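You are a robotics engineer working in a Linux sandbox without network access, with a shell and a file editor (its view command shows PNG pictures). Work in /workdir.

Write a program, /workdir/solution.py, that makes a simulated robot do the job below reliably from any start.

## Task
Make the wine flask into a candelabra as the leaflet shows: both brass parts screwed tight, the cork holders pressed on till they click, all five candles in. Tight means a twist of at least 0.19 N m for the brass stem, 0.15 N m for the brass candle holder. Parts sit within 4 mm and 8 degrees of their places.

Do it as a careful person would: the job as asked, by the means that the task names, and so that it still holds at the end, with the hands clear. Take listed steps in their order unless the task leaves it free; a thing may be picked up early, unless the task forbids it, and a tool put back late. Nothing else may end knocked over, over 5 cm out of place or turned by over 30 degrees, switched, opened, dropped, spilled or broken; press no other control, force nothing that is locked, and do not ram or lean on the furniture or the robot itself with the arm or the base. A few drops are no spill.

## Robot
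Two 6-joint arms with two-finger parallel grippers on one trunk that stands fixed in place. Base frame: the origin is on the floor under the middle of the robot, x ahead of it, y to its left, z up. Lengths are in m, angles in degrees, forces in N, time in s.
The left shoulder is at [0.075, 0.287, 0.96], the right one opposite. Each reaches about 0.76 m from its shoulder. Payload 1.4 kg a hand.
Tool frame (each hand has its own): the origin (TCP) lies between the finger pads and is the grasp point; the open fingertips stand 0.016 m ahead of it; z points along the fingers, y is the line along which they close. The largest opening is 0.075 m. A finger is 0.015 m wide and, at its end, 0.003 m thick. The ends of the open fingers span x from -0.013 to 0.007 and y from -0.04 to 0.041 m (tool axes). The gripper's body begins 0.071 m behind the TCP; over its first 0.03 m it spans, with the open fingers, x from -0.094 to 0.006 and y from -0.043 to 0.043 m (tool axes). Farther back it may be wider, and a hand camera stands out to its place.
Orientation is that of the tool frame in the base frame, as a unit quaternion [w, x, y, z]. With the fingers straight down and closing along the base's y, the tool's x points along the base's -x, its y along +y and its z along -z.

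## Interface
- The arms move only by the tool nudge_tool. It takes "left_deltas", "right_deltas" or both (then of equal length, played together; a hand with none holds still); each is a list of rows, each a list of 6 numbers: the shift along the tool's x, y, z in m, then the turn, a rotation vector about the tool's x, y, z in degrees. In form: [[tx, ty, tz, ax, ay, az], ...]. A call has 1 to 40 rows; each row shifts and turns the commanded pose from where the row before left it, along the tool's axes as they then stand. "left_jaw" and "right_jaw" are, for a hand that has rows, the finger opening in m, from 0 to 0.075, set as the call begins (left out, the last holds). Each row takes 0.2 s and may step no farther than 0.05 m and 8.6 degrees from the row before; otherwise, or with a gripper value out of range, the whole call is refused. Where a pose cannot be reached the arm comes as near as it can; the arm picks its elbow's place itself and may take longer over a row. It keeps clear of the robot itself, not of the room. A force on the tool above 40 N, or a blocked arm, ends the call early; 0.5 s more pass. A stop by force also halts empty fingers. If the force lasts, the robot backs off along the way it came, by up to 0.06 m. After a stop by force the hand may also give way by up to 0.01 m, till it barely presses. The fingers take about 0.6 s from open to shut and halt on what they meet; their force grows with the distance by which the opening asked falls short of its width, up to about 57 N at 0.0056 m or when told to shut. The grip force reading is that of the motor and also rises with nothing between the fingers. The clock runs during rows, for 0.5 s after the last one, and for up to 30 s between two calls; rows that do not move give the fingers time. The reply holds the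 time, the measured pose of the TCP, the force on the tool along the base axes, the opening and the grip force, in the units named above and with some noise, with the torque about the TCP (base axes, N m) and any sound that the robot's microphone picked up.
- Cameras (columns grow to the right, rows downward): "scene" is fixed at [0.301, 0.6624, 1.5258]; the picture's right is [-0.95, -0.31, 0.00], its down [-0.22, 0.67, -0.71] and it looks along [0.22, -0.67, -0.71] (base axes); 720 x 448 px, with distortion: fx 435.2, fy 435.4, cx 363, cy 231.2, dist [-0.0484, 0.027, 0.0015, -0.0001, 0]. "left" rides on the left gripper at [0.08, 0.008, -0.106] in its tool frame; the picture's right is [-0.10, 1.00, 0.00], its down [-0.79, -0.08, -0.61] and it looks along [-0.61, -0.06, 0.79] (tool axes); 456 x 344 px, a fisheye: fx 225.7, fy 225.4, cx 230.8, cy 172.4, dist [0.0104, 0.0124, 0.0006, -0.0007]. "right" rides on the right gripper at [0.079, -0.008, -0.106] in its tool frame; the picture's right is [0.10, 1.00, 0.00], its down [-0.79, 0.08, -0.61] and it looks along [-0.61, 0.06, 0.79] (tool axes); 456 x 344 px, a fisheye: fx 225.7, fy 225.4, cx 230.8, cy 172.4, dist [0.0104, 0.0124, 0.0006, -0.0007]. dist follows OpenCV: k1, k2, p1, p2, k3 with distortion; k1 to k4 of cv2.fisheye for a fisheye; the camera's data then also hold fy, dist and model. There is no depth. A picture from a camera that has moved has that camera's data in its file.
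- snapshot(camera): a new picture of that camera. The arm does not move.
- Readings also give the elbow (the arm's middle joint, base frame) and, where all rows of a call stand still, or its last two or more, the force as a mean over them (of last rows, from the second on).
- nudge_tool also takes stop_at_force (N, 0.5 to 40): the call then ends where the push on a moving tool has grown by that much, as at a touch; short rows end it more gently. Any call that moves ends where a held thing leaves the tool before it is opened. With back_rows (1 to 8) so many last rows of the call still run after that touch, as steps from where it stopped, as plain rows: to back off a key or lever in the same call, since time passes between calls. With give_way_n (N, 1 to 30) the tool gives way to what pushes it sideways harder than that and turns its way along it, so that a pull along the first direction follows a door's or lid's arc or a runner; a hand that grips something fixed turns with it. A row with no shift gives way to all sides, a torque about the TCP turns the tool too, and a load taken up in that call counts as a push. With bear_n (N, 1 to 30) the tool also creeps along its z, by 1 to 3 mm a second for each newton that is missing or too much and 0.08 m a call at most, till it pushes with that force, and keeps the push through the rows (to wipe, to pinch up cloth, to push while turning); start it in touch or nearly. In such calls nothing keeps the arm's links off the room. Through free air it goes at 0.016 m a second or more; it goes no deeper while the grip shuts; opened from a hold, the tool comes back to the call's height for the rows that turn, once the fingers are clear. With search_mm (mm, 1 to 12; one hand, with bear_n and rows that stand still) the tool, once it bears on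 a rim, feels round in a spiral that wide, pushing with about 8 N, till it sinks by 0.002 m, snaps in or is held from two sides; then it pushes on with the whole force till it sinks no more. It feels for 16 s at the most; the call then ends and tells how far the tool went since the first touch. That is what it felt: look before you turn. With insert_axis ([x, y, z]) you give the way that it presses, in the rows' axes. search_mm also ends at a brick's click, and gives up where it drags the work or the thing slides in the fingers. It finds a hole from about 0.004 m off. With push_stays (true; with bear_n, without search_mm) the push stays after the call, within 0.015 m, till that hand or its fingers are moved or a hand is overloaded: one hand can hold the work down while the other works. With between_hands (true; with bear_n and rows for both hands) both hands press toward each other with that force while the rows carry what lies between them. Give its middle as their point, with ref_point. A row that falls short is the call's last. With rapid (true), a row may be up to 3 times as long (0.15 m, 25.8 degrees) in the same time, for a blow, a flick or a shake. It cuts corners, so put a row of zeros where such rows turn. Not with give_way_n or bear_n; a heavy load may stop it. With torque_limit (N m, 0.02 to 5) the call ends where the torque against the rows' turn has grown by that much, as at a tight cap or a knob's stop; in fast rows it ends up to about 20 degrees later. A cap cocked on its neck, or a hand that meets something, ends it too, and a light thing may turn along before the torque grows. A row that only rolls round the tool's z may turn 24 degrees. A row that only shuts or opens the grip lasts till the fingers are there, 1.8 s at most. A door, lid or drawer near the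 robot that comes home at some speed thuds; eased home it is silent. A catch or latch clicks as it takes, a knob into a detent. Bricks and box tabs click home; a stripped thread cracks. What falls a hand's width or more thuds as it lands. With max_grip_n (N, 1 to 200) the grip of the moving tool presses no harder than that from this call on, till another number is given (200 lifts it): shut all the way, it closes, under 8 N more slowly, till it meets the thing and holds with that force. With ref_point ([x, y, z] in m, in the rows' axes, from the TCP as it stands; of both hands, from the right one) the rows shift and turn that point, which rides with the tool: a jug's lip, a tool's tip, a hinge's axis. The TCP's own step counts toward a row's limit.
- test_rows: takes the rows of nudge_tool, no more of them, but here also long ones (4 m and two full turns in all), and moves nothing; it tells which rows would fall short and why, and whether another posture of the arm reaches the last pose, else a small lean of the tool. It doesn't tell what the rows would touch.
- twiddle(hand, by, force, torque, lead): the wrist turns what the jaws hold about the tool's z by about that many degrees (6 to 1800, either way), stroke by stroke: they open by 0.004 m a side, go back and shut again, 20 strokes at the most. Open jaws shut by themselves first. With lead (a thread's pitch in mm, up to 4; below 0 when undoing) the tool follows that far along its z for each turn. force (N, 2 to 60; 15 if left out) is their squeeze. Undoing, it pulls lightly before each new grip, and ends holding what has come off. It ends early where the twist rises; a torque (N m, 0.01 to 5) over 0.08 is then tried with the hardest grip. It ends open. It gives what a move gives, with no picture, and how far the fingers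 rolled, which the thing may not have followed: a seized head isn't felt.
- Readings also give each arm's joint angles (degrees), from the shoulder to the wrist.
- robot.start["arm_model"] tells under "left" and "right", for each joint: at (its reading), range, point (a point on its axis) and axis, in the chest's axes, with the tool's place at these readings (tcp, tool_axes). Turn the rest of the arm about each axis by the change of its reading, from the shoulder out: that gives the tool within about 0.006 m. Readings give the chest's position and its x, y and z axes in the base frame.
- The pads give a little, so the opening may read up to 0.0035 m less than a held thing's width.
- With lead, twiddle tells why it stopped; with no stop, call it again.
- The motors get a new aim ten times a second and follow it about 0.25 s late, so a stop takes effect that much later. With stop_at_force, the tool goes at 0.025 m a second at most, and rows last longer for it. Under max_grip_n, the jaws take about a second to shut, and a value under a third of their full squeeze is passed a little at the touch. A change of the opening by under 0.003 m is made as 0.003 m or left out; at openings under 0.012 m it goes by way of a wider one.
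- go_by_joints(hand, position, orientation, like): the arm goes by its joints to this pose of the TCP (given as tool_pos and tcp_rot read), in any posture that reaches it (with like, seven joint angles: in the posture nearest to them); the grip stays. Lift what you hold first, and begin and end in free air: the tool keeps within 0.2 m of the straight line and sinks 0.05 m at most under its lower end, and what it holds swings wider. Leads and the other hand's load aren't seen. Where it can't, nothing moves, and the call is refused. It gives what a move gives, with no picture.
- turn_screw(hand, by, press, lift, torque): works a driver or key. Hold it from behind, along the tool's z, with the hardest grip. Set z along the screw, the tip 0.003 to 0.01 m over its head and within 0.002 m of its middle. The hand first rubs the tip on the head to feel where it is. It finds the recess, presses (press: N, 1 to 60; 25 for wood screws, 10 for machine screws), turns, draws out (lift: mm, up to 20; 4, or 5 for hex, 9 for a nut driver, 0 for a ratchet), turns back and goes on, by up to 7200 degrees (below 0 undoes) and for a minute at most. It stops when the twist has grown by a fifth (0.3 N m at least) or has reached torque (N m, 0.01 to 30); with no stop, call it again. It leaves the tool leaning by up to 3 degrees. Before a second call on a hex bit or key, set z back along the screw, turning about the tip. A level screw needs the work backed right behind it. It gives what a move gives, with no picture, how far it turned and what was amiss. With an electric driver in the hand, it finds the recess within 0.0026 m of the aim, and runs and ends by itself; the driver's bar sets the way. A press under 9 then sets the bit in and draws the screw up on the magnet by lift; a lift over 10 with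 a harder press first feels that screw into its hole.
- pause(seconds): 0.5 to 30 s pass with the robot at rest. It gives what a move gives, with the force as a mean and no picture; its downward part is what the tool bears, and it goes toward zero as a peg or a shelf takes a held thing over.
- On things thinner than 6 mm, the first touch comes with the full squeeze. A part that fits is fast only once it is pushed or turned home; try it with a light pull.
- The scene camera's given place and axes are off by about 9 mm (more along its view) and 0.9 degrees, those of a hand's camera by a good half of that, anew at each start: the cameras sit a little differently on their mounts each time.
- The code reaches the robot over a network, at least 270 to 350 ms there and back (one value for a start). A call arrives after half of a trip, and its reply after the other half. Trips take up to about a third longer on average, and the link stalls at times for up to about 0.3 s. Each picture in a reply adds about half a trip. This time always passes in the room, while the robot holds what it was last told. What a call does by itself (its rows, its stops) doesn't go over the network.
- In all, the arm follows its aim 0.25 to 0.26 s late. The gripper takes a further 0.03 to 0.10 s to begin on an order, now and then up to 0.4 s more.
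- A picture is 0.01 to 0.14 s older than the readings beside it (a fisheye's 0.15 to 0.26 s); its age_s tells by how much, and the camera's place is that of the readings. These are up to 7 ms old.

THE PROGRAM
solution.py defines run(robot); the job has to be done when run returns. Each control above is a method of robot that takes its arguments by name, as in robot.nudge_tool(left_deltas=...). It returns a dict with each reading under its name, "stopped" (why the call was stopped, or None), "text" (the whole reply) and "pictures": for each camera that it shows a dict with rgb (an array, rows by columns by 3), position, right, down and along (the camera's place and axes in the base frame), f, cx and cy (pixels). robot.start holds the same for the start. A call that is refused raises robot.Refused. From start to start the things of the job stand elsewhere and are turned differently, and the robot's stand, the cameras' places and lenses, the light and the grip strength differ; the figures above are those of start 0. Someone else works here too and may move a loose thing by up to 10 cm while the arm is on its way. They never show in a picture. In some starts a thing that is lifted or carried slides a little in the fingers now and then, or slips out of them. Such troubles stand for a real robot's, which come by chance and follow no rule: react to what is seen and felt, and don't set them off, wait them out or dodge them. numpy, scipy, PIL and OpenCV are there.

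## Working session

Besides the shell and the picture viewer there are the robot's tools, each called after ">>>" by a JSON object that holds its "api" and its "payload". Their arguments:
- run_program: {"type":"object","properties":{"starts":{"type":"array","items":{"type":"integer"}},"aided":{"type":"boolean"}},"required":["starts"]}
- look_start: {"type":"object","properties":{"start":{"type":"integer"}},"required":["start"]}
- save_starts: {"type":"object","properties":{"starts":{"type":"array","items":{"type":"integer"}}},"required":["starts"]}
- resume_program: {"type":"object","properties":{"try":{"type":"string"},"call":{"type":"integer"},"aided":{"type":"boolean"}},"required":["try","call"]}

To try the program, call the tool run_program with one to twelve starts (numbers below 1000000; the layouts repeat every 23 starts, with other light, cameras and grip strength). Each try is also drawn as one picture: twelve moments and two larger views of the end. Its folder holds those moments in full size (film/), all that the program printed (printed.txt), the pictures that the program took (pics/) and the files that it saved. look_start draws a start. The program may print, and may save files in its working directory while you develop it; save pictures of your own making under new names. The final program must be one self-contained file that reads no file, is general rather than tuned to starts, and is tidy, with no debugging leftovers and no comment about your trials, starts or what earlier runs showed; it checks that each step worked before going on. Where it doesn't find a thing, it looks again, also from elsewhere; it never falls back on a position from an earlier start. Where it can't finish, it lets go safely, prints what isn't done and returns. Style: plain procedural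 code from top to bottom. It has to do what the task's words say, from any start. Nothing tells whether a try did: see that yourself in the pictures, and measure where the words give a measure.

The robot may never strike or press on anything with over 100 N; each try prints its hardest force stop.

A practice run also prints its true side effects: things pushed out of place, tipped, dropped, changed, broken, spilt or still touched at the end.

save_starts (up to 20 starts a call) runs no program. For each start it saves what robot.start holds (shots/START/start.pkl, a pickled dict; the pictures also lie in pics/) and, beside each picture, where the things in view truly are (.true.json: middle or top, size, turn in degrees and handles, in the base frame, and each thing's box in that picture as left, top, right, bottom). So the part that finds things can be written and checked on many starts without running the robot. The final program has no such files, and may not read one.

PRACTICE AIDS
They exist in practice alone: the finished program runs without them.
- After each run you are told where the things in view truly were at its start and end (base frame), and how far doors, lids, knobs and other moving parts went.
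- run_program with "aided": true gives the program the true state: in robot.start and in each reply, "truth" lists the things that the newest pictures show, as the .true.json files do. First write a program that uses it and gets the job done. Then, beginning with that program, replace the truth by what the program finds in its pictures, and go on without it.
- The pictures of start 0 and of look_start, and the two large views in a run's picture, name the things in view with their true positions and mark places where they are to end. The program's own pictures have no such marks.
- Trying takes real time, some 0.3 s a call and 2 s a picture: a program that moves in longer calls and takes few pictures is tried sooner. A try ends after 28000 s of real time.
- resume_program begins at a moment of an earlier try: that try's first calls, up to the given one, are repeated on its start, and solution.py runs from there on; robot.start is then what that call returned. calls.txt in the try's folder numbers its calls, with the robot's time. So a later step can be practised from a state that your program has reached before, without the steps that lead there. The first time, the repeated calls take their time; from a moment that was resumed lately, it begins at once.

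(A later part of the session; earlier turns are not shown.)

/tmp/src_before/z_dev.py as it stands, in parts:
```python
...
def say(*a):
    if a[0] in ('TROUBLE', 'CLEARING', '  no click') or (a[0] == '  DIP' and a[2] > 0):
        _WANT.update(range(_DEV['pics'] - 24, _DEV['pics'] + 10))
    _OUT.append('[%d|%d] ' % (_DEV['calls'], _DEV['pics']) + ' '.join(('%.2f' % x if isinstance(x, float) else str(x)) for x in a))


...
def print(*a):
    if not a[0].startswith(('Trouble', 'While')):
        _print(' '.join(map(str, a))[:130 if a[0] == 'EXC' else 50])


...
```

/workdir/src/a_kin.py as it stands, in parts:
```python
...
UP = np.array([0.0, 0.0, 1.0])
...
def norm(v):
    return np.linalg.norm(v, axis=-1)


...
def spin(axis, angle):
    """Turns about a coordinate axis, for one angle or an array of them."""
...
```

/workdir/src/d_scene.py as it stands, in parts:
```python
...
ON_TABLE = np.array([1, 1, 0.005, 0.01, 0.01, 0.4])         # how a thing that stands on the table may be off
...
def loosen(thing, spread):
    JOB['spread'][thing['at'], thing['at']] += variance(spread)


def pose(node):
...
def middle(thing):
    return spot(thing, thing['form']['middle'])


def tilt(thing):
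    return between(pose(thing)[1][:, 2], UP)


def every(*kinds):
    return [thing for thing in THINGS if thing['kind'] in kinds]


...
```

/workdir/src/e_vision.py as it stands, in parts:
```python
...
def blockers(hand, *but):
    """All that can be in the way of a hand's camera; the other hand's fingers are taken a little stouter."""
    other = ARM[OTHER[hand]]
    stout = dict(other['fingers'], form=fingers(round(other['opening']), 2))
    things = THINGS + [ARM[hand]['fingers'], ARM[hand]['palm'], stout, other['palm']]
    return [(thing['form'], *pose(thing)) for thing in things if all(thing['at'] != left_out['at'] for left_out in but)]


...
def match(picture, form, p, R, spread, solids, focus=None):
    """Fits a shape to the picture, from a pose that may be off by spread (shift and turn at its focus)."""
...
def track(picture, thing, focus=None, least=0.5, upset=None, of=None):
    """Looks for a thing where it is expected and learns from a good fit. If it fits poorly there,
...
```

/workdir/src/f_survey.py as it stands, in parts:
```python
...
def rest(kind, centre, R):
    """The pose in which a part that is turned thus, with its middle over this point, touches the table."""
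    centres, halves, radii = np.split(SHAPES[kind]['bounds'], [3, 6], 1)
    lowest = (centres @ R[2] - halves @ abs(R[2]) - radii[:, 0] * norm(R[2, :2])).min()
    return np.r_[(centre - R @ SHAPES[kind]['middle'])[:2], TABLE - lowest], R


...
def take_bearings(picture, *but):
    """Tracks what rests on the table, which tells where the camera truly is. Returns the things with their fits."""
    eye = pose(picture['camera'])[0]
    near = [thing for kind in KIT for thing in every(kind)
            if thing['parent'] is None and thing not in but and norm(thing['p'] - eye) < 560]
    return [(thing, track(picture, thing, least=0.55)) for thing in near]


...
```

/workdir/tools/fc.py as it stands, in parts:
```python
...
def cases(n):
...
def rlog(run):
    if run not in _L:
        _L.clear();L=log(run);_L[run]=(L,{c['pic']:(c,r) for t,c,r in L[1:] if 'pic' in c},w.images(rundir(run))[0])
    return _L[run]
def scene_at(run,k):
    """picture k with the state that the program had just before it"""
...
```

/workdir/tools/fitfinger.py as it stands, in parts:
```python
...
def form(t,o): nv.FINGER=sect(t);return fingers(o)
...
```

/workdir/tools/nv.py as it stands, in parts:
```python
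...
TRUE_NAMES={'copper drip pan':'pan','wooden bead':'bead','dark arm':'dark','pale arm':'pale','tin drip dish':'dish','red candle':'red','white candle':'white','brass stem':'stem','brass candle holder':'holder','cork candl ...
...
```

```bash
cd /workdir && cat src/b_motion.py; sed -n 1,40p src/a_kin.py
```

```text
# ---------------------------------------------------------------- the arms

FRICTION = np.array([0.42, 1.35, 0.8, 1.0, 0.75, 0.9])     # how far a moving joint trails its command
BACKLASH = np.array([0.165, 0.03, 0.04, 0.03, 0.03, 0.05])  # how far its reading is ahead of it then
BIAS = np.array([0, -0.2, -0.1, -0.05, 0, 0])              # and how far it trails on average
STIFFNESS = np.radians([80, 80, 80, 10, 10, 10])           # N m for each degree of lag
MIDDLE = np.array([0, 20, 90, 40, 90, 0])
PINCH = np.array([0.0, 0.0, 10.0])                         # the middle of the rounded fingertips, in tool axes
OPEN = 75.0
ARM = {}
JOB = {}


def begin_arms(robot):
    JOB.update(robot=robot, clicks=0)
    for hand in HANDS:
        ARM[hand] = dict(errors=np.zeros(29), friction=FRICTION, bias=BIAS, load=0 * UP, held=None, leaning=False)
    take_readings(robot.start)
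    for hand in HANDS:
        ARM[hand]['command'] = ARM[hand]['read']
        anchor(hand)


def anchor(hand):
    """Commands the pose that the arm has. Rows are steps, and without this their errors would add up."""
    arm = ARM[hand]
    q = np.clip(arm['read'], LIMITS[:, 0] + 1, LIMITS[:, 1] - 1)
    p, R = forward(hand, q)
    with suppress(JOB['robot'].Refused):
        take_readings(JOB['robot'].go_by_joints(
            hand=hand, position=(p / 1000).tolist(), like=np.insert(q, 2, 0).tolist(),
            orientation=Rotation.from_matrix(R).as_quat(scalar_first=True).tolist()))
        arm.update(command=q, bias=BIAS)


def take_readings(reply):
    """Joins the rounded joint angles and tool pose of a reply into finer joint angles."""
    for hand, arm in ARM.items():
        q = np.delete(np.array(reply[hand + '_joint angles'], float), 2)
        p, R = forward(hand, q)
        turned = turn_vector(Rotation.from_quat(reply[hand + '_tcp_rot'], scalar_first=True).as_matrix() @ R.T)
        J = jacobian(hand, q)
        miss = np.r_[np.array(reply[hand + '_tool_pos']) * 1000 - p, turned]
        arm['read'] = q + J.T @ np.linalg.solve(J @ J.T + 1.5 * np.eye(6), miss)
        arm['joints'] = arm.get('joints', q).clip(arm['read'] - BACKLASH, arm['read'] + BACKLASH)
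        arm['opening'] = reply[hand + '_opening'] * 1000


def lag(hand):
    return ARM[hand]['command'] - ARM[hand]['read']


def joints(hand):
    """The joint readings without the gears' backlash."""
    return ARM[hand]['joints']


def joint_errors(hand, q, errors):
    """Offset, sag under weight, scale error and play of each joint."""
    zero, sag, scale = errors[..., :6], errors[..., 6:12], errors[..., 12:18]
    return zero + sag * gravity(hand, q) + scale * (q - MIDDLE) / 100 + errors[..., 23:]


def true_pose(hand, q, errors):
    """Where the tool is, given the errors of the joints and the shift and lean of the arm's base."""
    p, R = forward(hand, q + joint_errors(hand, q, errors))
    lean = spin(0, errors[..., 21]) @ spin(1, errors[..., 22])
    return SHOULDER[hand] + errors[..., 18:21] + np.matvec(lean, p - SHOULDER[hand]), lean @ R


def tool(hand):
    return true_pose(hand, joints(hand), ARM[hand]['errors'])


def aim(hand, p, R):
    """The joint readings that put the tool truly at this pose, and their margin."""
    errors = ARM[hand]['errors']
    lean = spin(0, errors[21]) @ spin(1, errors[22])
    q, margin = inverse(hand, SHOULDER[hand] + (p - SHOULDER[hand] - errors[18:21]) @ lean, lean.T @ R)
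    q = q - joint_errors(hand, q - errors[:6], errors)
    return q, np.minimum(margin, leeway(q))


def bearing(hand, q):
    """The lag at which the joints rest free of friction: it bears the hand's load and the motors' own bias."""
    return ARM[hand]['bias'] + ARM[hand]['load'] @ np.degrees(jacobian(hand, q, PINCH)[:3]) / 1000 / STIFFNESS


def play(hand, commands, still=1, **settings):
    """Sends joint commands as rows of nudge_tool, and counts the clicks that are heard."""
    arm = ARM[hand]
    path = [arm['command']]
    for q in commands:
        q = np.clip(q, LIMITS[:, 0] + 0.2, LIMITS[:, 1] - 0.2)
        p, R = forward(hand, np.linspace(path[-1], q, 9))
        count = 8 * max(norm(np.diff(p, axis=0)).max() / 45, norm(turn_vector(R[:-1].mT @ R[1:])).max() / 8)
        path += list(np.linspace(path[-1], q, int(count) + 2)[1:])
    path, rest = np.split(np.array(path + [path[-1]] * still), [41])
    p, R = forward(hand, path)
    rows = np.c_[np.vecmat(np.diff(p, axis=0), R[:-1]) / 1000, turn_vector(R[:-1].mT @ R[1:])]
    reply = JOB['robot'].nudge_tool(**{hand + '_deltas': rows.round(9).tolist()}, **settings)
    take_readings(reply)
    leaning = bool(re.search(hand + r' [\w ]*leant', reply['text']))
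    bumped = leaning and not arm['leaning']
    arm.update(moved=True, leaning=leaning, command=path[-1])
    JOB['clicks'] += bool(re.search('heard.*(snap|click)', reply['text']))
    short = max(map(float, re.findall(r'short by ([\d.]+) m', reply['text'])), default=0)
    for halted in HANDS if reply['stopped'] else [hand] * ('short' in reply['text']):
        ARM[halted]['command'] = ARM[halted]['read']
        anchor(halted)
    if reply['stopped'] or short > 0.012 or bumped:
        raise RuntimeError('the %s arm was stopped: %s' % (hand, reply['stopped'] or 'something is in its way'))
    if len(rest):
        play(hand, rest, still=0)


def grip(hand, opening, force=200):
    play(hand, [], still=2, max_grip_n=force, **{hand + '_jaw': float(min(opening, OPEN)) / 1000})


def learn_friction(hand, way, excess):
    """Takes note that joints which went this way trailed their commands by that much more than expected."""
    arm = ARM[hand]
    arm['bias'] = (arm['bias'] + 0.4 * excess * way).clip(-2, 2)
    arm['friction'] = (arm['friction'] + 0.15 * excess * abs(way)).clip(0.7 * FRICTION, 1.4 * FRICTION)


def follow(hand, path, touching=False, **settings):
    """Leads the joints along a path, each command ahead of it by the joint's friction."""
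    arm, last = ARM[hand], joints(hand)
    lead = arm['command'] - last - bearing(hand, last)
    gone, commands = np.zeros(6), []
    for q in path:
        way = np.sign(q - last) * (abs(q - last) > 0.04)
        lead = np.where(way, way * (arm['friction'] + BACKLASH), lead)
        gone = np.where(way * gone < 0, 0, gone) + (q - last) * abs(way)
        for passed in ([q] if commands else [last, q]):
            commands.append(passed + lead + bearing(hand, passed))
        last = np.where(way, q, last)
    play(hand, commands, **settings)
    if not touching:
        way = np.sign(gone) * (abs(gone) > 0.5)
        learn_friction(hand, way, way * (last - joints(hand)).clip(-1, 1))


def glide(hand, p, R, step=8.0, **settings):
    """Moves the tool along a straight line, slower toward its end."""
    p0, R0 = tool(hand)
    swing = turn_vector(R @ R0.T)
    count = int(1.4 * max(norm(p - p0), 4 * norm(swing)) / step) + 2
    shares = 1 - np.linspace(1, 0, count + 1)[1:] ** 1.5
    follow(hand, [aim(hand, p0 + s * (p - p0), turn(s * swing) @ R0)[0] for s in shares], **settings)


def relax(hand):
    play(hand, [ARM[hand]['read'] + bearing(hand, joints(hand))])


def tap(hand, step):
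    """Turns wrist joints by about a small step with a short pulse; a steady push would make them stick and jump."""
    q, way = joints(hand), np.sign(step)
    rest = ARM[hand]['read'] + bearing(hand, q)
    play(hand, [rest + way * (ARM[hand]['friction'] + 2.2 * np.sqrt(abs(step))), rest + step / 2], still=0)
    ARM[hand]['bias'] = ARM[hand]['bias'] - (joints(hand) - q) * [1, 1, 1, 0, 0, 0]
    learn_friction(hand, way, np.sqrt(abs(step)) - np.sqrt((way * (joints(hand) - q)).clip(0)))


def trim(hand, point, target, tolerance, way=UP):
    """Taps the wrist joints till a point of the tool lies on the line that runs this way through the target."""
    flatten = np.c_[np.eye(2), -way[:2] / way[2]]
    unhindered = {key: ARM[hand][key] for key in ('bias', 'friction')}
    for _ in range(14 if tolerance < 1 else 6):
        p, R = tool(hand)
        miss = flatten @ (target - p - R @ point)
        if norm(miss) < tolerance:
            return
        J = flatten @ jacobian(hand, joints(hand), point)[:3, 3:5]
        step = np.linalg.solve(J, miss).clip(-1.2, 1.2)
        tap(hand, np.r_[0, 0, 0, step * (abs(step) * norm(J.T) > 0.6 * tolerance), 0])
        say('    tap', miss.round(1))
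    if norm(miss) > 1:
        ARM[hand].update(unhindered)
        relax(hand)


def dip(hand, point, drop):
    """Lowers a point of the tool by the shoulder alone, so that no other joint's friction jerks it aside.
    Where it falls short, it pushes a few newtons harder. Tells whether it got there."""
    q, shoulder = joints(hand), np.eye(6)[1] * np.sign(drop)
    goal = q + shoulder * abs(drop / jacobian(hand, q, point)[2, 1])
    follow(hand, np.linspace(q, goal, int(abs(drop) / 1.5) + 2)[1:], touching=True)
    for _ in range(4):
        short = (goal - joints(hand)) @ shoulder
        if short < 0.25 or lag(hand)[1] > FRICTION[1] + 0.6:
            break
        play(hand, [ARM[hand]['command'] + shoulder * min(short, 0.4)])
    return short < 0.25


def centre_on(hand, target, tolerance):
    """Takes the fingertips the last few millimetres to a point."""
    for _ in range(3):
        trim(hand, PINCH, target, tolerance)
        drop = spot(hand, PINCH)[2] - target[2]
        if abs(drop) < 1.5 * tolerance:
            return
        dip(hand, PINCH, drop)


def wiggle(hand):
    """Circles the wrist's commands just past its friction, which frees a part that has caught on an edge."""
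    rest = ARM[hand]['command'].copy()
    rest[3:5] = (ARM[hand]['read'] + bearing(hand, joints(hand)))[3:5]
    circle = level(np.arange(0, 721, 60))[:, :2] * np.r_[np.linspace(1, 2, 12), 0][:, None]
    play(hand, rest + FRICTION * np.pad(circle, ((0, 0), (3, 1))))


"""Makes the wine flask into a candelabra; STEPS, at the end, lists the job in its order.

The hand cameras find each part by its colour and outline. A Kalman filter joins these sightings, and so also learns
how far the arms and cameras are from their readings. One hand puts a part on while the other one watches.
Lengths are in mm and angles in degrees, in the base frame.
"""
import re
from contextlib import suppress
from functools import cache

import cv2
import numpy as np
from scipy.linalg import block_diag
from scipy.sparse.csgraph import dijkstra
from scipy.spatial import ConvexHull
from scipy.spatial.distance import cdist
from scipy.spatial.transform import Rotation

# ---------------------------------------------------------------- geometry and kinematics

HANDS = ('left', 'right')
SIDE = {'left': -1.0, 'right': 1.0}
OTHER = {'left': 'right', 'right': 'left'}
SHOULDER = {hand: np.array([60.0, -300 * SIDE[hand], 960.0]) for hand in HANDS}
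LIMITS = np.array([[-148, 173], [-88, 118], [2, 175], [-88, 88], [2, 178], [-118, 118.0]])
WRIST_TO_TCP = np.array([44.0, 0.0, 166.3])
UP = np.array([0.0, 0.0, 1.0])
TABLE = 740.0
DICE = np.random.default_rng(0)


def norm(v):
    return np.linalg.norm(v, axis=-1)


def unit(v):
    return v / (norm(v)[..., None] + 1e-12)


def wrap(angle, period=360):
```

```bash
cd /workdir && cat > /tmp/a.py <<'E'
from fc import *
rows=[]
for d in sorted(glob.glob('runs/052_*')):
    run='52_'+d[-3:];L,P,get=rlog(run);last={}
    for s in open(d+'/say.txt'):
        m=re.match(r'\[(\d+)\|(\d+)\]   ENDS (\w+) \[(.*)\] (.*)',s)
        if not m: continue
        k=int(m[2]);c=np.array(m[4].split(),float);v=m[5].split();f,dist,hole,ring,rim=map(float,v[:5])
        T=[x for x in P[k][1].get('truth') or [] if TRUE_NAMES.get(x['name']) in('holder','cork') and norm(np.array(x['centre'])*1e3-c)<25]
        if T: rows.append((run,k,m[3],c,f,dist,hole,ring,rim,T[0]['tilt'],v[5],T[0]))
for kind in('holder','cork'):
  for name,sel in(('up',lambda t:t<30),('down',lambda t:t>150)):
    for lo,hi in((0,200),(200,300),(300,600)):
        v=np.array([r[7]-r[8]-.3*(r[6]-r[8]) for r in rows if r[2]==kind and sel(r[9]) and lo<=r[5]<hi])
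        if len(v): print(kind,name,lo,len(v),np.percentile(v,[0,5,25,50,75,95,100]))
for r in rows:
    if 30<=r[9]<=150 or r[10]=='True': print(r[0],r[1],r[2],r[3],'f %.2f d %d h %.2f r %.2f rim %.2f'%r[4:9],'t',r[9],r[10],'ev %.2f'%(np.sign(r[4])*(r[7]-r[8]-.3*(r[6]-r[8]))),{k:v for k,v in r[11].items() if k in('yaw','turn')})
E
./py /tmp/a.py
```

```text
holder up 0 8 [0.41 0.44 0.49 0.68 0.94 1.24 1.29]
holder up 200 5 [0.28 0.32 0.51 0.99 1.14 1.16 1.17]
holder up 300 19 [-0.02  0.08  0.13  0.26  0.35  0.64  0.89]
holder down 0 2 [-0.29 -0.29 -0.28 -0.26 -0.25 -0.23 -0.23]
cork up 200 5 [0.86 0.88 0.97 1.04 1.05 1.09 1.1 ]
cork up 300 6 [0.14 0.16 0.23 0.33 0.77 1.05 1.1 ]
52_208 135 holder [ 443. -372.  754.] f 0.56 d 175 h 0.38 r 0.45 rim 0.09 t 90 False ev 0.28 {'yaw': 145.0}
52_209 252 holder [ 439. -502.  754.] f -0.36 d 158 h 0.39 r 0.07 rim 0.05 t 90 False ev 0.08 {'yaw': 163.0}
52_211 77 holder [ 547. -182.  754.] f -0.78 d 408 h 0.64 r 0.51 rim 0.16 t 90 True ev -0.20 {'yaw': -108.0}
52_211 83 holder [ 547. -181.  754.] f -0.79 d 406 h 0.59 r 0.37 rim 0.21 t 90 True ev -0.05 {'yaw': -108.0}
52_211 116 holder [ 351. -130.  754.] f 0.59 d 417 h 1.11 r 0.63 rim 0.12 t 90 False ev 0.22 {'yaw': 40.0}
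52_211 118 holder [ 351. -130.  754.] f 0.83 d 273 h 0.68 r 0.67 rim 0.14 t 90 False ev 0.37 {'yaw': 40.0}
52_211 150 holder [ 351. -130.  754.] f 0.85 d 381 h 0.93 r 0.80 rim 0.14 t 90 False ev 0.42 {'yaw': 40.0}
52_211 177 holder [ 351. -130.  754.] f -0.61 d 323 h 0.53 r 0.13 rim 0.11 t 90 False ev 0.10 {'yaw': 40.0}
52_211 180 holder [ 351. -130.  754.] f -0.60 d 336 h 0.49 r 0.14 rim 0.12 t 90 False ev 0.09 {'yaw': 40.0}
52_211 198 holder [ 351. -130.  754.] f -0.51 d 216 h 0.32 r 0.08 rim 0.10 t 90 False ev 0.09 {'yaw': 40.0}
52_213 103 holder [ 630. -231.  754.] f -0.62 d 508 h 0.40 r 0.28 rim 0.13 t 90 True ev -0.08 {'yaw': -11.0}
52_213 114 holder [ 385. -220.  754.] f -0.40 d 174 h 0.53 r 0.53 rim 0.13 t 90 True ev -0.28 {'yaw': -50.0}
52_213 117 holder [ 385. -221.  754.] f 0.91 d 165 h 0.72 r 0.71 rim 0.06 t 90 False ev 0.45 {'yaw': -50.0}
52_213 118 holder [ 385. -221.  754.] f 0.97 d 158 h 0.64 r 0.63 rim 0.07 t 90 False ev 0.39 {'yaw': -50.0}
52_214 60 holder [ 710. -324.  754.] f -0.89 d 376 h 0.53 r 0.10 rim 0.11 t 90 False ev 0.14 {'yaw': -97.0}
52_214 64 holder [ 711. -325.  754.] f -0.87 d 359 h 0.75 r 0.11 rim 0.13 t 90 False ev 0.20 {'yaw': -97.0}
52_214 68 holder [ 711. -325.  754.] f -0.90 d 372 h 0.65 r 0.12 rim 0.12 t 90 False ev 0.16 {'yaw': -97.0}
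52_214 81 holder [ 712. -325.  754.] f -0.89 d 391 h 0.61 r 0.13 rim 0.12 t 90 False ev 0.14 {'yaw': -97.0}
52_214 104 holder [ 712. -325.  754.] f -0.92 d 418 h 0.48 r 0.12 rim 0.11 t 90 False ev 0.10 {'yaw': -97.0}
52_214 110 holder [ 712. -325.  754.] f -0.92 d 443 h 0.44 r 0.13 rim 0.09 t 90 False ev 0.06 {'yaw': -97.0}
52_214 124 holder [ 713. -325.  754.] f -0.91 d 449 h 0.40 r 0.13 rim 0.09 t 90 False ev 0.05 {'yaw': -97.0}
52_214 125 holder [ 713. -325.  754.] f -0.55 d 537 h 0.34 r 0.11 rim 0.08 t 90 False ev 0.05 {'yaw': -97.0}
52_214 139 holder [ 713. -325.  754.] f -0.59 d 337 h 0.50 r 0.09 rim 0.08 t 90 False ev 0.11 {'yaw': -97.0}
52_214 152 holder [ 713. -325.  754.] f -0.91 d 430 h 0.32 r 0.11 rim 0.17 t 90 False ev 0.11 {'yaw': -97.0}
52_214 198 holder [ 712. -324.  754.] f -0.92 d 420 h 0.31 r 0.10 rim 0.18 t 90 False ev 0.12 {'yaw': -97.0}
52_214 199 holder [ 712. -324.  754.] f -0.57 d 530 h 0.35 r 0.13 rim 0.08 t 90 False ev 0.04 {'yaw': -97.0}
52_214 221 holder [ 713. -324.  754.] f -0.94 d 437 h 0.39 r 0.13 rim 0.13 t 90 False ev 0.08 {'yaw': -97.0}
52_214 222 holder [ 713. -324.  754.] f -0.81 d 548 h 0.41 r 0.15 rim 0.08 t 90 False ev 0.03 {'yaw': -97.0}
52_214 236 holder [ 712. -324.  754.] f -0.81 d 360 h 0.55 r 0.09 rim 0.10 t 90 False ev 0.14 {'yaw': -97.0}
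52_215 67 holder [474. -58. 754.] f 0.40 d 334 h 0.22 r 0.24 rim 0.13 t 90 False ev 0.08 {'yaw': 54.0}
52_215 117 holder [474. -57. 754.] f -0.38 d 388 h 0.49 r 0.21 rim 0.15 t 90 False ev 0.04 {'yaw': 54.0}
52_215 134 holder [475. -58. 754.] f -0.50 d 257 h 0.80 r 0.12 rim 0.10 t 90 False ev 0.19 {'yaw': 54.0}
52_215 137 holder [475. -58. 754.] f -0.62 d 338 h 0.74 r 0.14 rim 0.08 t 90 False ev 0.14 {'yaw': 54.0}
52_215 178 holder [474. -58. 754.] f -0.48 d 403 h 0.50 r 0.26 rim 0.14 t 90 False ev -0.01 {'yaw': 54.0}
52_216 184 holder [ 383. -267.  752.] f 0.92 d 167 h 0.52 r 0.39 rim 0.15 t 90 False ev 0.13 {'yaw': 137.0}
52_217 212 holder [ 319. -237.  754.] f -0.40 d 144 h 0.76 r 0.10 rim 0.05 t 90 False ev 0.16 {'yaw': 93.0}
52_217 225 holder [ 309. -449.  754.] f -0.72 d 285 h 0.70 r 0.11 rim 0.11 t 90 False ev 0.18 {'yaw': -3.0}
52_218 192 holder [ 592. -104.  754.] f -0.70 d 197 h 0.51 r 0.12 rim 0.02 t 105 False ev 0.04 {'yaw': -97.0}
52_218 193 holder [ 591. -104.  754.] f -0.70 d 157 h 0.44 r 0.16 rim 0.01 t 105 False ev -0.02 {'yaw': -97.0}
52_218 194 holder [ 592. -104.  754.] f -0.81 d 140 h 0.15 r 0.14 rim 0.01 t 105 True ev -0.08 {'yaw': -97.0}
52_218 197 holder [ 592. -104.  754.] f 0.72 d 186 h 0.43 r 0.17 rim 0.01 t 105 False ev 0.03 {'yaw': -97.0}
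52_218 199 holder [ 593. -106.  754.] f -0.71 d 377 h 0.46 r 0.11 rim 0.02 t 105 False ev 0.04 {'yaw': -97.0}
52_218 202 holder [ 590. -109.  754.] f -0.40 d 336 h 0.52 r 0.19 rim 0.03 t 105 True ev -0.02 {'yaw': -97.0}
52_218 208 holder [ 590. -100.  754.] f -0.48 d 204 h 0.61 r 0.17 rim 0.02 t 105 False ev 0.03 {'yaw': -97.0}
52_218 209 holder [ 591. -102.  754.] f -0.72 d 162 h 0.18 r 0.15 rim 0.02 t 105 True ev -0.09 {'yaw': -97.0}
```

```bash
cd /workdir && cat > /tmp/a.py <<'E'
from fc import *
import nv
nv.say=lambda *a:None
half=int(sys.argv[1])
for n,case in enumerate(cases(52)):
    kind=case['kind']
    if kind not in('dish','pan','red','white','dark','pale') or n%2!=half: continue
    L,P,get=rlog(case['run']);out=[]
    for k in range(case['pic']+1,case['end']+1):
        if not any(t['kind']==kind and not t['mounted'] and t['parent'] is None for t in pickle.loads(P[k][0]['things'])[0]): continue
        try: pic=scene_at(case['run'],k)
        except KeyError: continue
        t=[t for t in every(kind) if not t['mounted']][0]
        take_bearings(pic,t);loosen(t,ON_TABLE*2);f=track(pic,t,least=.42)
        if not f['good']: continue
        T=[x for x in P[k][1].get('truth') or [] if TRUE_NAMES.get(x['name'])==kind and norm(np.array(x['centre'])*1e3-middle(t))<35]
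        if not T: continue
        p,R=pose(t);form=t['form'];R2=R@spin(0,180);c=form['core'].mean(0)*UP
        spread=np.diag([4,4,2,2,2,2])**2
        ways=[(p,R),rest(kind,p+R@c+R2@(form['middle']-c),R2)]
        F=[match(pic,form,*w,spread,blockers(pic['hand'],t)) for w in ways]
        out.append('%d:d%d,t%d/%d:%+.2f%+.2f'%(k,norm(pose(pic['camera'])[0]-p),tilt(t),T[0]['tilt'],F[0]['score']-F[1]['score'],F[0]['colour']-F[1]['colour']))
        if len(out)>5: break
    print(case['run'],kind,case['ok'],'  '.join(out),flush=True)
E
(./py /tmp/a.py 0 > /tmp/c1.txt 2>&1 & ./py /tmp/a.py 1 > /tmp/c2.txt 2>&1; wait); cat /tmp/c1.txt /tmp/c2.txt | grep : | sort -k2,2 -k1,1
```

```text
52_208 dark True 151:d186,t0/0:+0.06-0.02  152:d170,t0/0:+0.37+0.05  153:d162,t0/0:+0.43+0.17
52_209 dark False 188:d188,t90/90:-0.13-0.05  189:d179,t90/90:-0.08-0.05  190:d170,t90/90:-0.06+0.00  194:d188,t90/90:-0.08+0.00  195:d207,t90/90:-0.21+0.00  196:d199,t90/90:-0.18+0.07
52_210 dark True 50:d762,t90/90:+0.22-0.14  51:d130,t90/90:+0.09+0.08  52:d112,t90/90:+0.08+0.00  53:d105,t90/90:+0.09+0.03  57:d127,t90/90:+0.12+0.04  58:d190,t89/90:-0.08-0.03
52_213 dark True 235:d476,t0/0:+0.06-0.03  236:d188,t0/0:+0.02+0.05  237:d172,t0/0:+0.16-0.03  238:d164,t0/0:+0.23+0.03
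52_214 dark False 159:d172,t90/90:+0.10+0.08  160:d146,t90/90:+0.18+0.07  161:d130,t90/90:+0.07+0.10  165:d169,t90/90:+0.15+0.00  166:d170,t90/90:+0.10+0.04  167:d144,t90/90:+0.08+0.03
52_215 dark True 81:d204,t0/0:+0.18+0.03  82:d187,t0/0:+0.22-0.10  83:d181,t0/0:+0.33-0.15
52_216 dark True 113:d195,t0/0:+0.06+0.07  114:d178,t0/0:+0.41-0.02  115:d170,t0/0:+0.40+0.15  119:d195,t0/0:+0.18+0.05  120:d184,t0/0:+0.09+0.03  121:d171,t0/0:+0.22+0.10
52_209 dish True 164:d709,t0/0:-0.01-0.03  165:d172,t0/0:+0.03+0.03  166:d157,t0/0:+0.08-0.03  167:d150,t0/0:+0.10-0.12
52_211 dish True 199:d164,t0/0:-0.01+0.03  200:d143,t0/0:+0.02+0.03  201:d135,t0/0:+0.10+0.05
52_216 dish True 89:d160,t0/0:+0.03+0.03  90:d144,t0/0:+0.04+0.18  91:d137,t0/0:+0.02-0.07
52_217 dish True 91:d162,t0/0:+0.11+0.02  92:d146,t0/0:+0.00+0.12  93:d136,t0/0:-0.05-0.10
52_218 dish True 132:d180,t0/0:+0.02-0.08  133:d163,t0/0:+0.04-0.02  134:d155,t0/0:-0.00-0.03
52_207 pale False 78:d144,t90/90:+0.09+0.00  79:d129,t90/90:+0.09-0.02  80:d122,t90/90:+0.04+0.03  84:d142,t90/90:+0.10-0.03  85:d188,t90/90:+0.07+0.00  86:d178,t90/90:+0.08+0.00
52_209 pale False 40:d205,t90/90:+0.07+0.00  41:d180,t90/90:+0.08+0.00  42:d168,t90/90:+0.09-0.03  46:d201,t90/90:+0.06-0.03  47:d181,t90/90:+0.07+0.00  48:d151,t90/90:-0.00+0.00
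52_210 pale True 119:d193,t90/90:+0.01+0.03  120:d183,t90/90:-0.00+0.07  121:d180,t89/90:+0.06-0.06  125:d224,t0/0:+0.18+0.02  126:d180,t0/0:+0.18-0.00  127:d165,t0/0:+0.47+0.00
52_211 pale True 64:d183,t0/0:+0.12+0.00  65:d168,t0/0:+0.39+0.08  66:d160,t0/0:+0.49-0.05
52_213 pale True 54:d133,t90/90:+0.12-0.04  55:d117,t90/90:+0.12-0.03  56:d111,t90/90:+0.09-0.08  60:d132,t90/90:+0.11-0.04  61:d129,t90/90:+0.13-0.08  62:d116,t90/90:+0.10-0.03
52_214 pale True 83:d223,t90/90:+0.03+0.00  84:d184,t90/90:-0.04+0.03  85:d178,t90/90:-0.08+0.00  89:d192,t0/0:+0.39+0.20  90:d190,t0/0:+0.42+0.05  91:d177,t0/0:+0.48-0.02
52_216 pale True 59:d196,t89/90:-0.04+0.00  60:d169,t89/90:-0.02+0.00  61:d156,t90/90:-0.03+0.00  65:d190,t90/90:+0.03+0.03  66:d192,t90/90:+0.01+0.10  67:d188,t89/90:+0.05-0.03
52_217 pale True 135:d179,t89/90:-0.08+0.03  136:d152,t89/90:-0.06+0.00  137:d130,t89/90:-0.12+0.00  141:d176,t90/90:-0.00+0.03  142:d200,t89/90:-0.09+0.05  143:d191,t89/90:-0.10+0.05
52_218 pale True 147:d209,t0/0:+0.17+0.00  148:d190,t0/0:+0.26+0.00  149:d180,t0/0:+0.21+0.00
52_207 pan True 223:d168,t0/0:+0.01+0.00  224:d153,t0/0:+0.05-0.02  225:d148,t0/0:+0.02-0.03
52_208 pan False 18:d186,t179/180:+0.23+0.15  19:d156,t179/180:+0.46+0.15  20:d143,t179/180:+0.41+0.12  25:d175,t90/90:+0.15+0.05  26:d147,t90/90:+0.15-0.05
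52_210 pan True 79:d368,t0/0:-0.03-0.07  80:d168,t0/0:+0.02-0.03  81:d153,t0/0:+0.02-0.10  82:d146,t0/0:-0.02-0.08
52_211 pan True 39:d176,t0/0:-0.00+0.03  40:d164,t0/0:+0.03-0.03  41:d153,t0/0:+0.00-0.03
52_213 pan True 138:d558,t0/0:-0.01+0.05  139:d163,t0/0:+0.05-0.03  140:d147,t0/0:+0.03-0.03  141:d139,t0/0:+0.07-0.12
52_214 pan True 110:d379,t0/0:-0.01+0.03  111:d168,t0/0:-0.02+0.00  112:d151,t0/0:-0.01+0.00  113:d143,t0/0:+0.05+0.03
52_215 pan True 165:d180,t0/0:-0.00+0.03  166:d162,t0/0:+0.00+0.00  167:d157,t0/0:+0.06-0.10
52_217 pan True 38:d160,t0/0:+0.00+0.00  39:d143,t0/0:+0.00+0.00  40:d135,t0/0:-0.01-0.03
52_207 red False 162:d183,t89/90:-0.33+0.00  163:d148,t90/90:-0.29+0.00  164:d133,t90/90:-0.22+0.00
52_208 red True 91:d230,t89/90:+0.15+0.00  92:d197,t90/90:+0.18-0.08  93:d190,t90/90:+0.17-0.02  94:d186,t90/90:+0.04+0.00  98:d235,t0/0:+0.06+0.00  99:d169,t0/0:+0.25+0.06
52_209 red False 127:d187,t89/90:-0.18+0.00  128:d153,t90/90:-0.23-0.00  129:d132,t89/90:-0.13+0.00
52_210 red True 95:d213,t89/90:+0.17-0.02  96:d207,t90/90:+0.27+0.03  101:d240,t0/0:+0.13-0.06  102:d199,t0/0:+0.20+0.03  103:d181,t0/0:+0.24+0.05  104:d168,t0/0:+0.29+0.02
52_211 red True 152:d170,t89/90:-0.15+0.00  153:d164,t89/90:-0.15+0.00  154:d140,t89/90:-0.17-0.02  155:d127,t89/90:-0.24+0.05  159:d165,t89/90:-0.12+0.00  160:d176,t89/90:+0.00+0.00
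52_213 red False 154:d159,t89/90:-0.23+0.00  155:d133,t89/90:-0.27+0.00  156:d115,t89/90:-0.25+0.00  160:d157,t89/90:-0.23+0.00  161:d186,t89/90:-0.17+0.00  162:d155,t89/90:-0.17+0.00
52_214 red True 223:d199,t89/90:+0.13+0.00  224:d173,t90/90:+0.13+0.00  225:d156,t90/90:+0.15+0.00
52_215 red True 118:d351,t89/90:+0.17+0.11  119:d187,t90/90:+0.21+0.00  120:d178,t90/90:+0.01-0.05  121:d170,t89/90:+0.21-0.05
52_216 red True 207:d312,t89/90:+0.17+0.02  208:d191,t90/90:+0.20+0.00  209:d173,t90/90:+0.17+0.00  210:d164,t90/90:+0.27-0.08
52_217 red True 180:d187,t89/90:+0.18+0.03  181:d179,t90/90:+0.22+0.02  186:d225,t0/0:+0.05-0.03  187:d189,t0/0:+0.27+0.03  188:d167,t0/0:+0.25+0.03  189:d154,t0/0:+0.27+0.12
52_218 red True 72:d340,t89/90:+0.19+0.12  73:d213,t90/90:+0.29-0.03  74:d205,t90/90:+0.19+0.03  75:d198,t90/90:+0.16-0.03  79:d255,t0/0:+0.12-0.02  80:d177,t0/0:+0.21+0.11
52_213 white True 214:d164,t89/90:+0.05+0.00  215:d130,t89/90:+0.06+0.00  216:d113,t89/90:-0.04+0.03
52_215 white True 140:d180,t89/90:+0.11+0.00  141:d176,t89/90:+0.20+0.00  142:d169,t89/90:+0.15+0.02  146:d218,t0/0:+0.06+0.00  147:d183,t0/0:+0.23+0.02  148:d164,t0/0:+0.17-0.11
52_216 white True 135:d178,t89/90:+0.20-0.02  136:d170,t89/90:+0.28+0.02  137:d164,t89/90:+0.21-0.03  141:d215,t0/0:+0.02-0.02  142:d187,t0/0:+0.24-0.03  143:d167,t0/0:+0.26+0.06
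```

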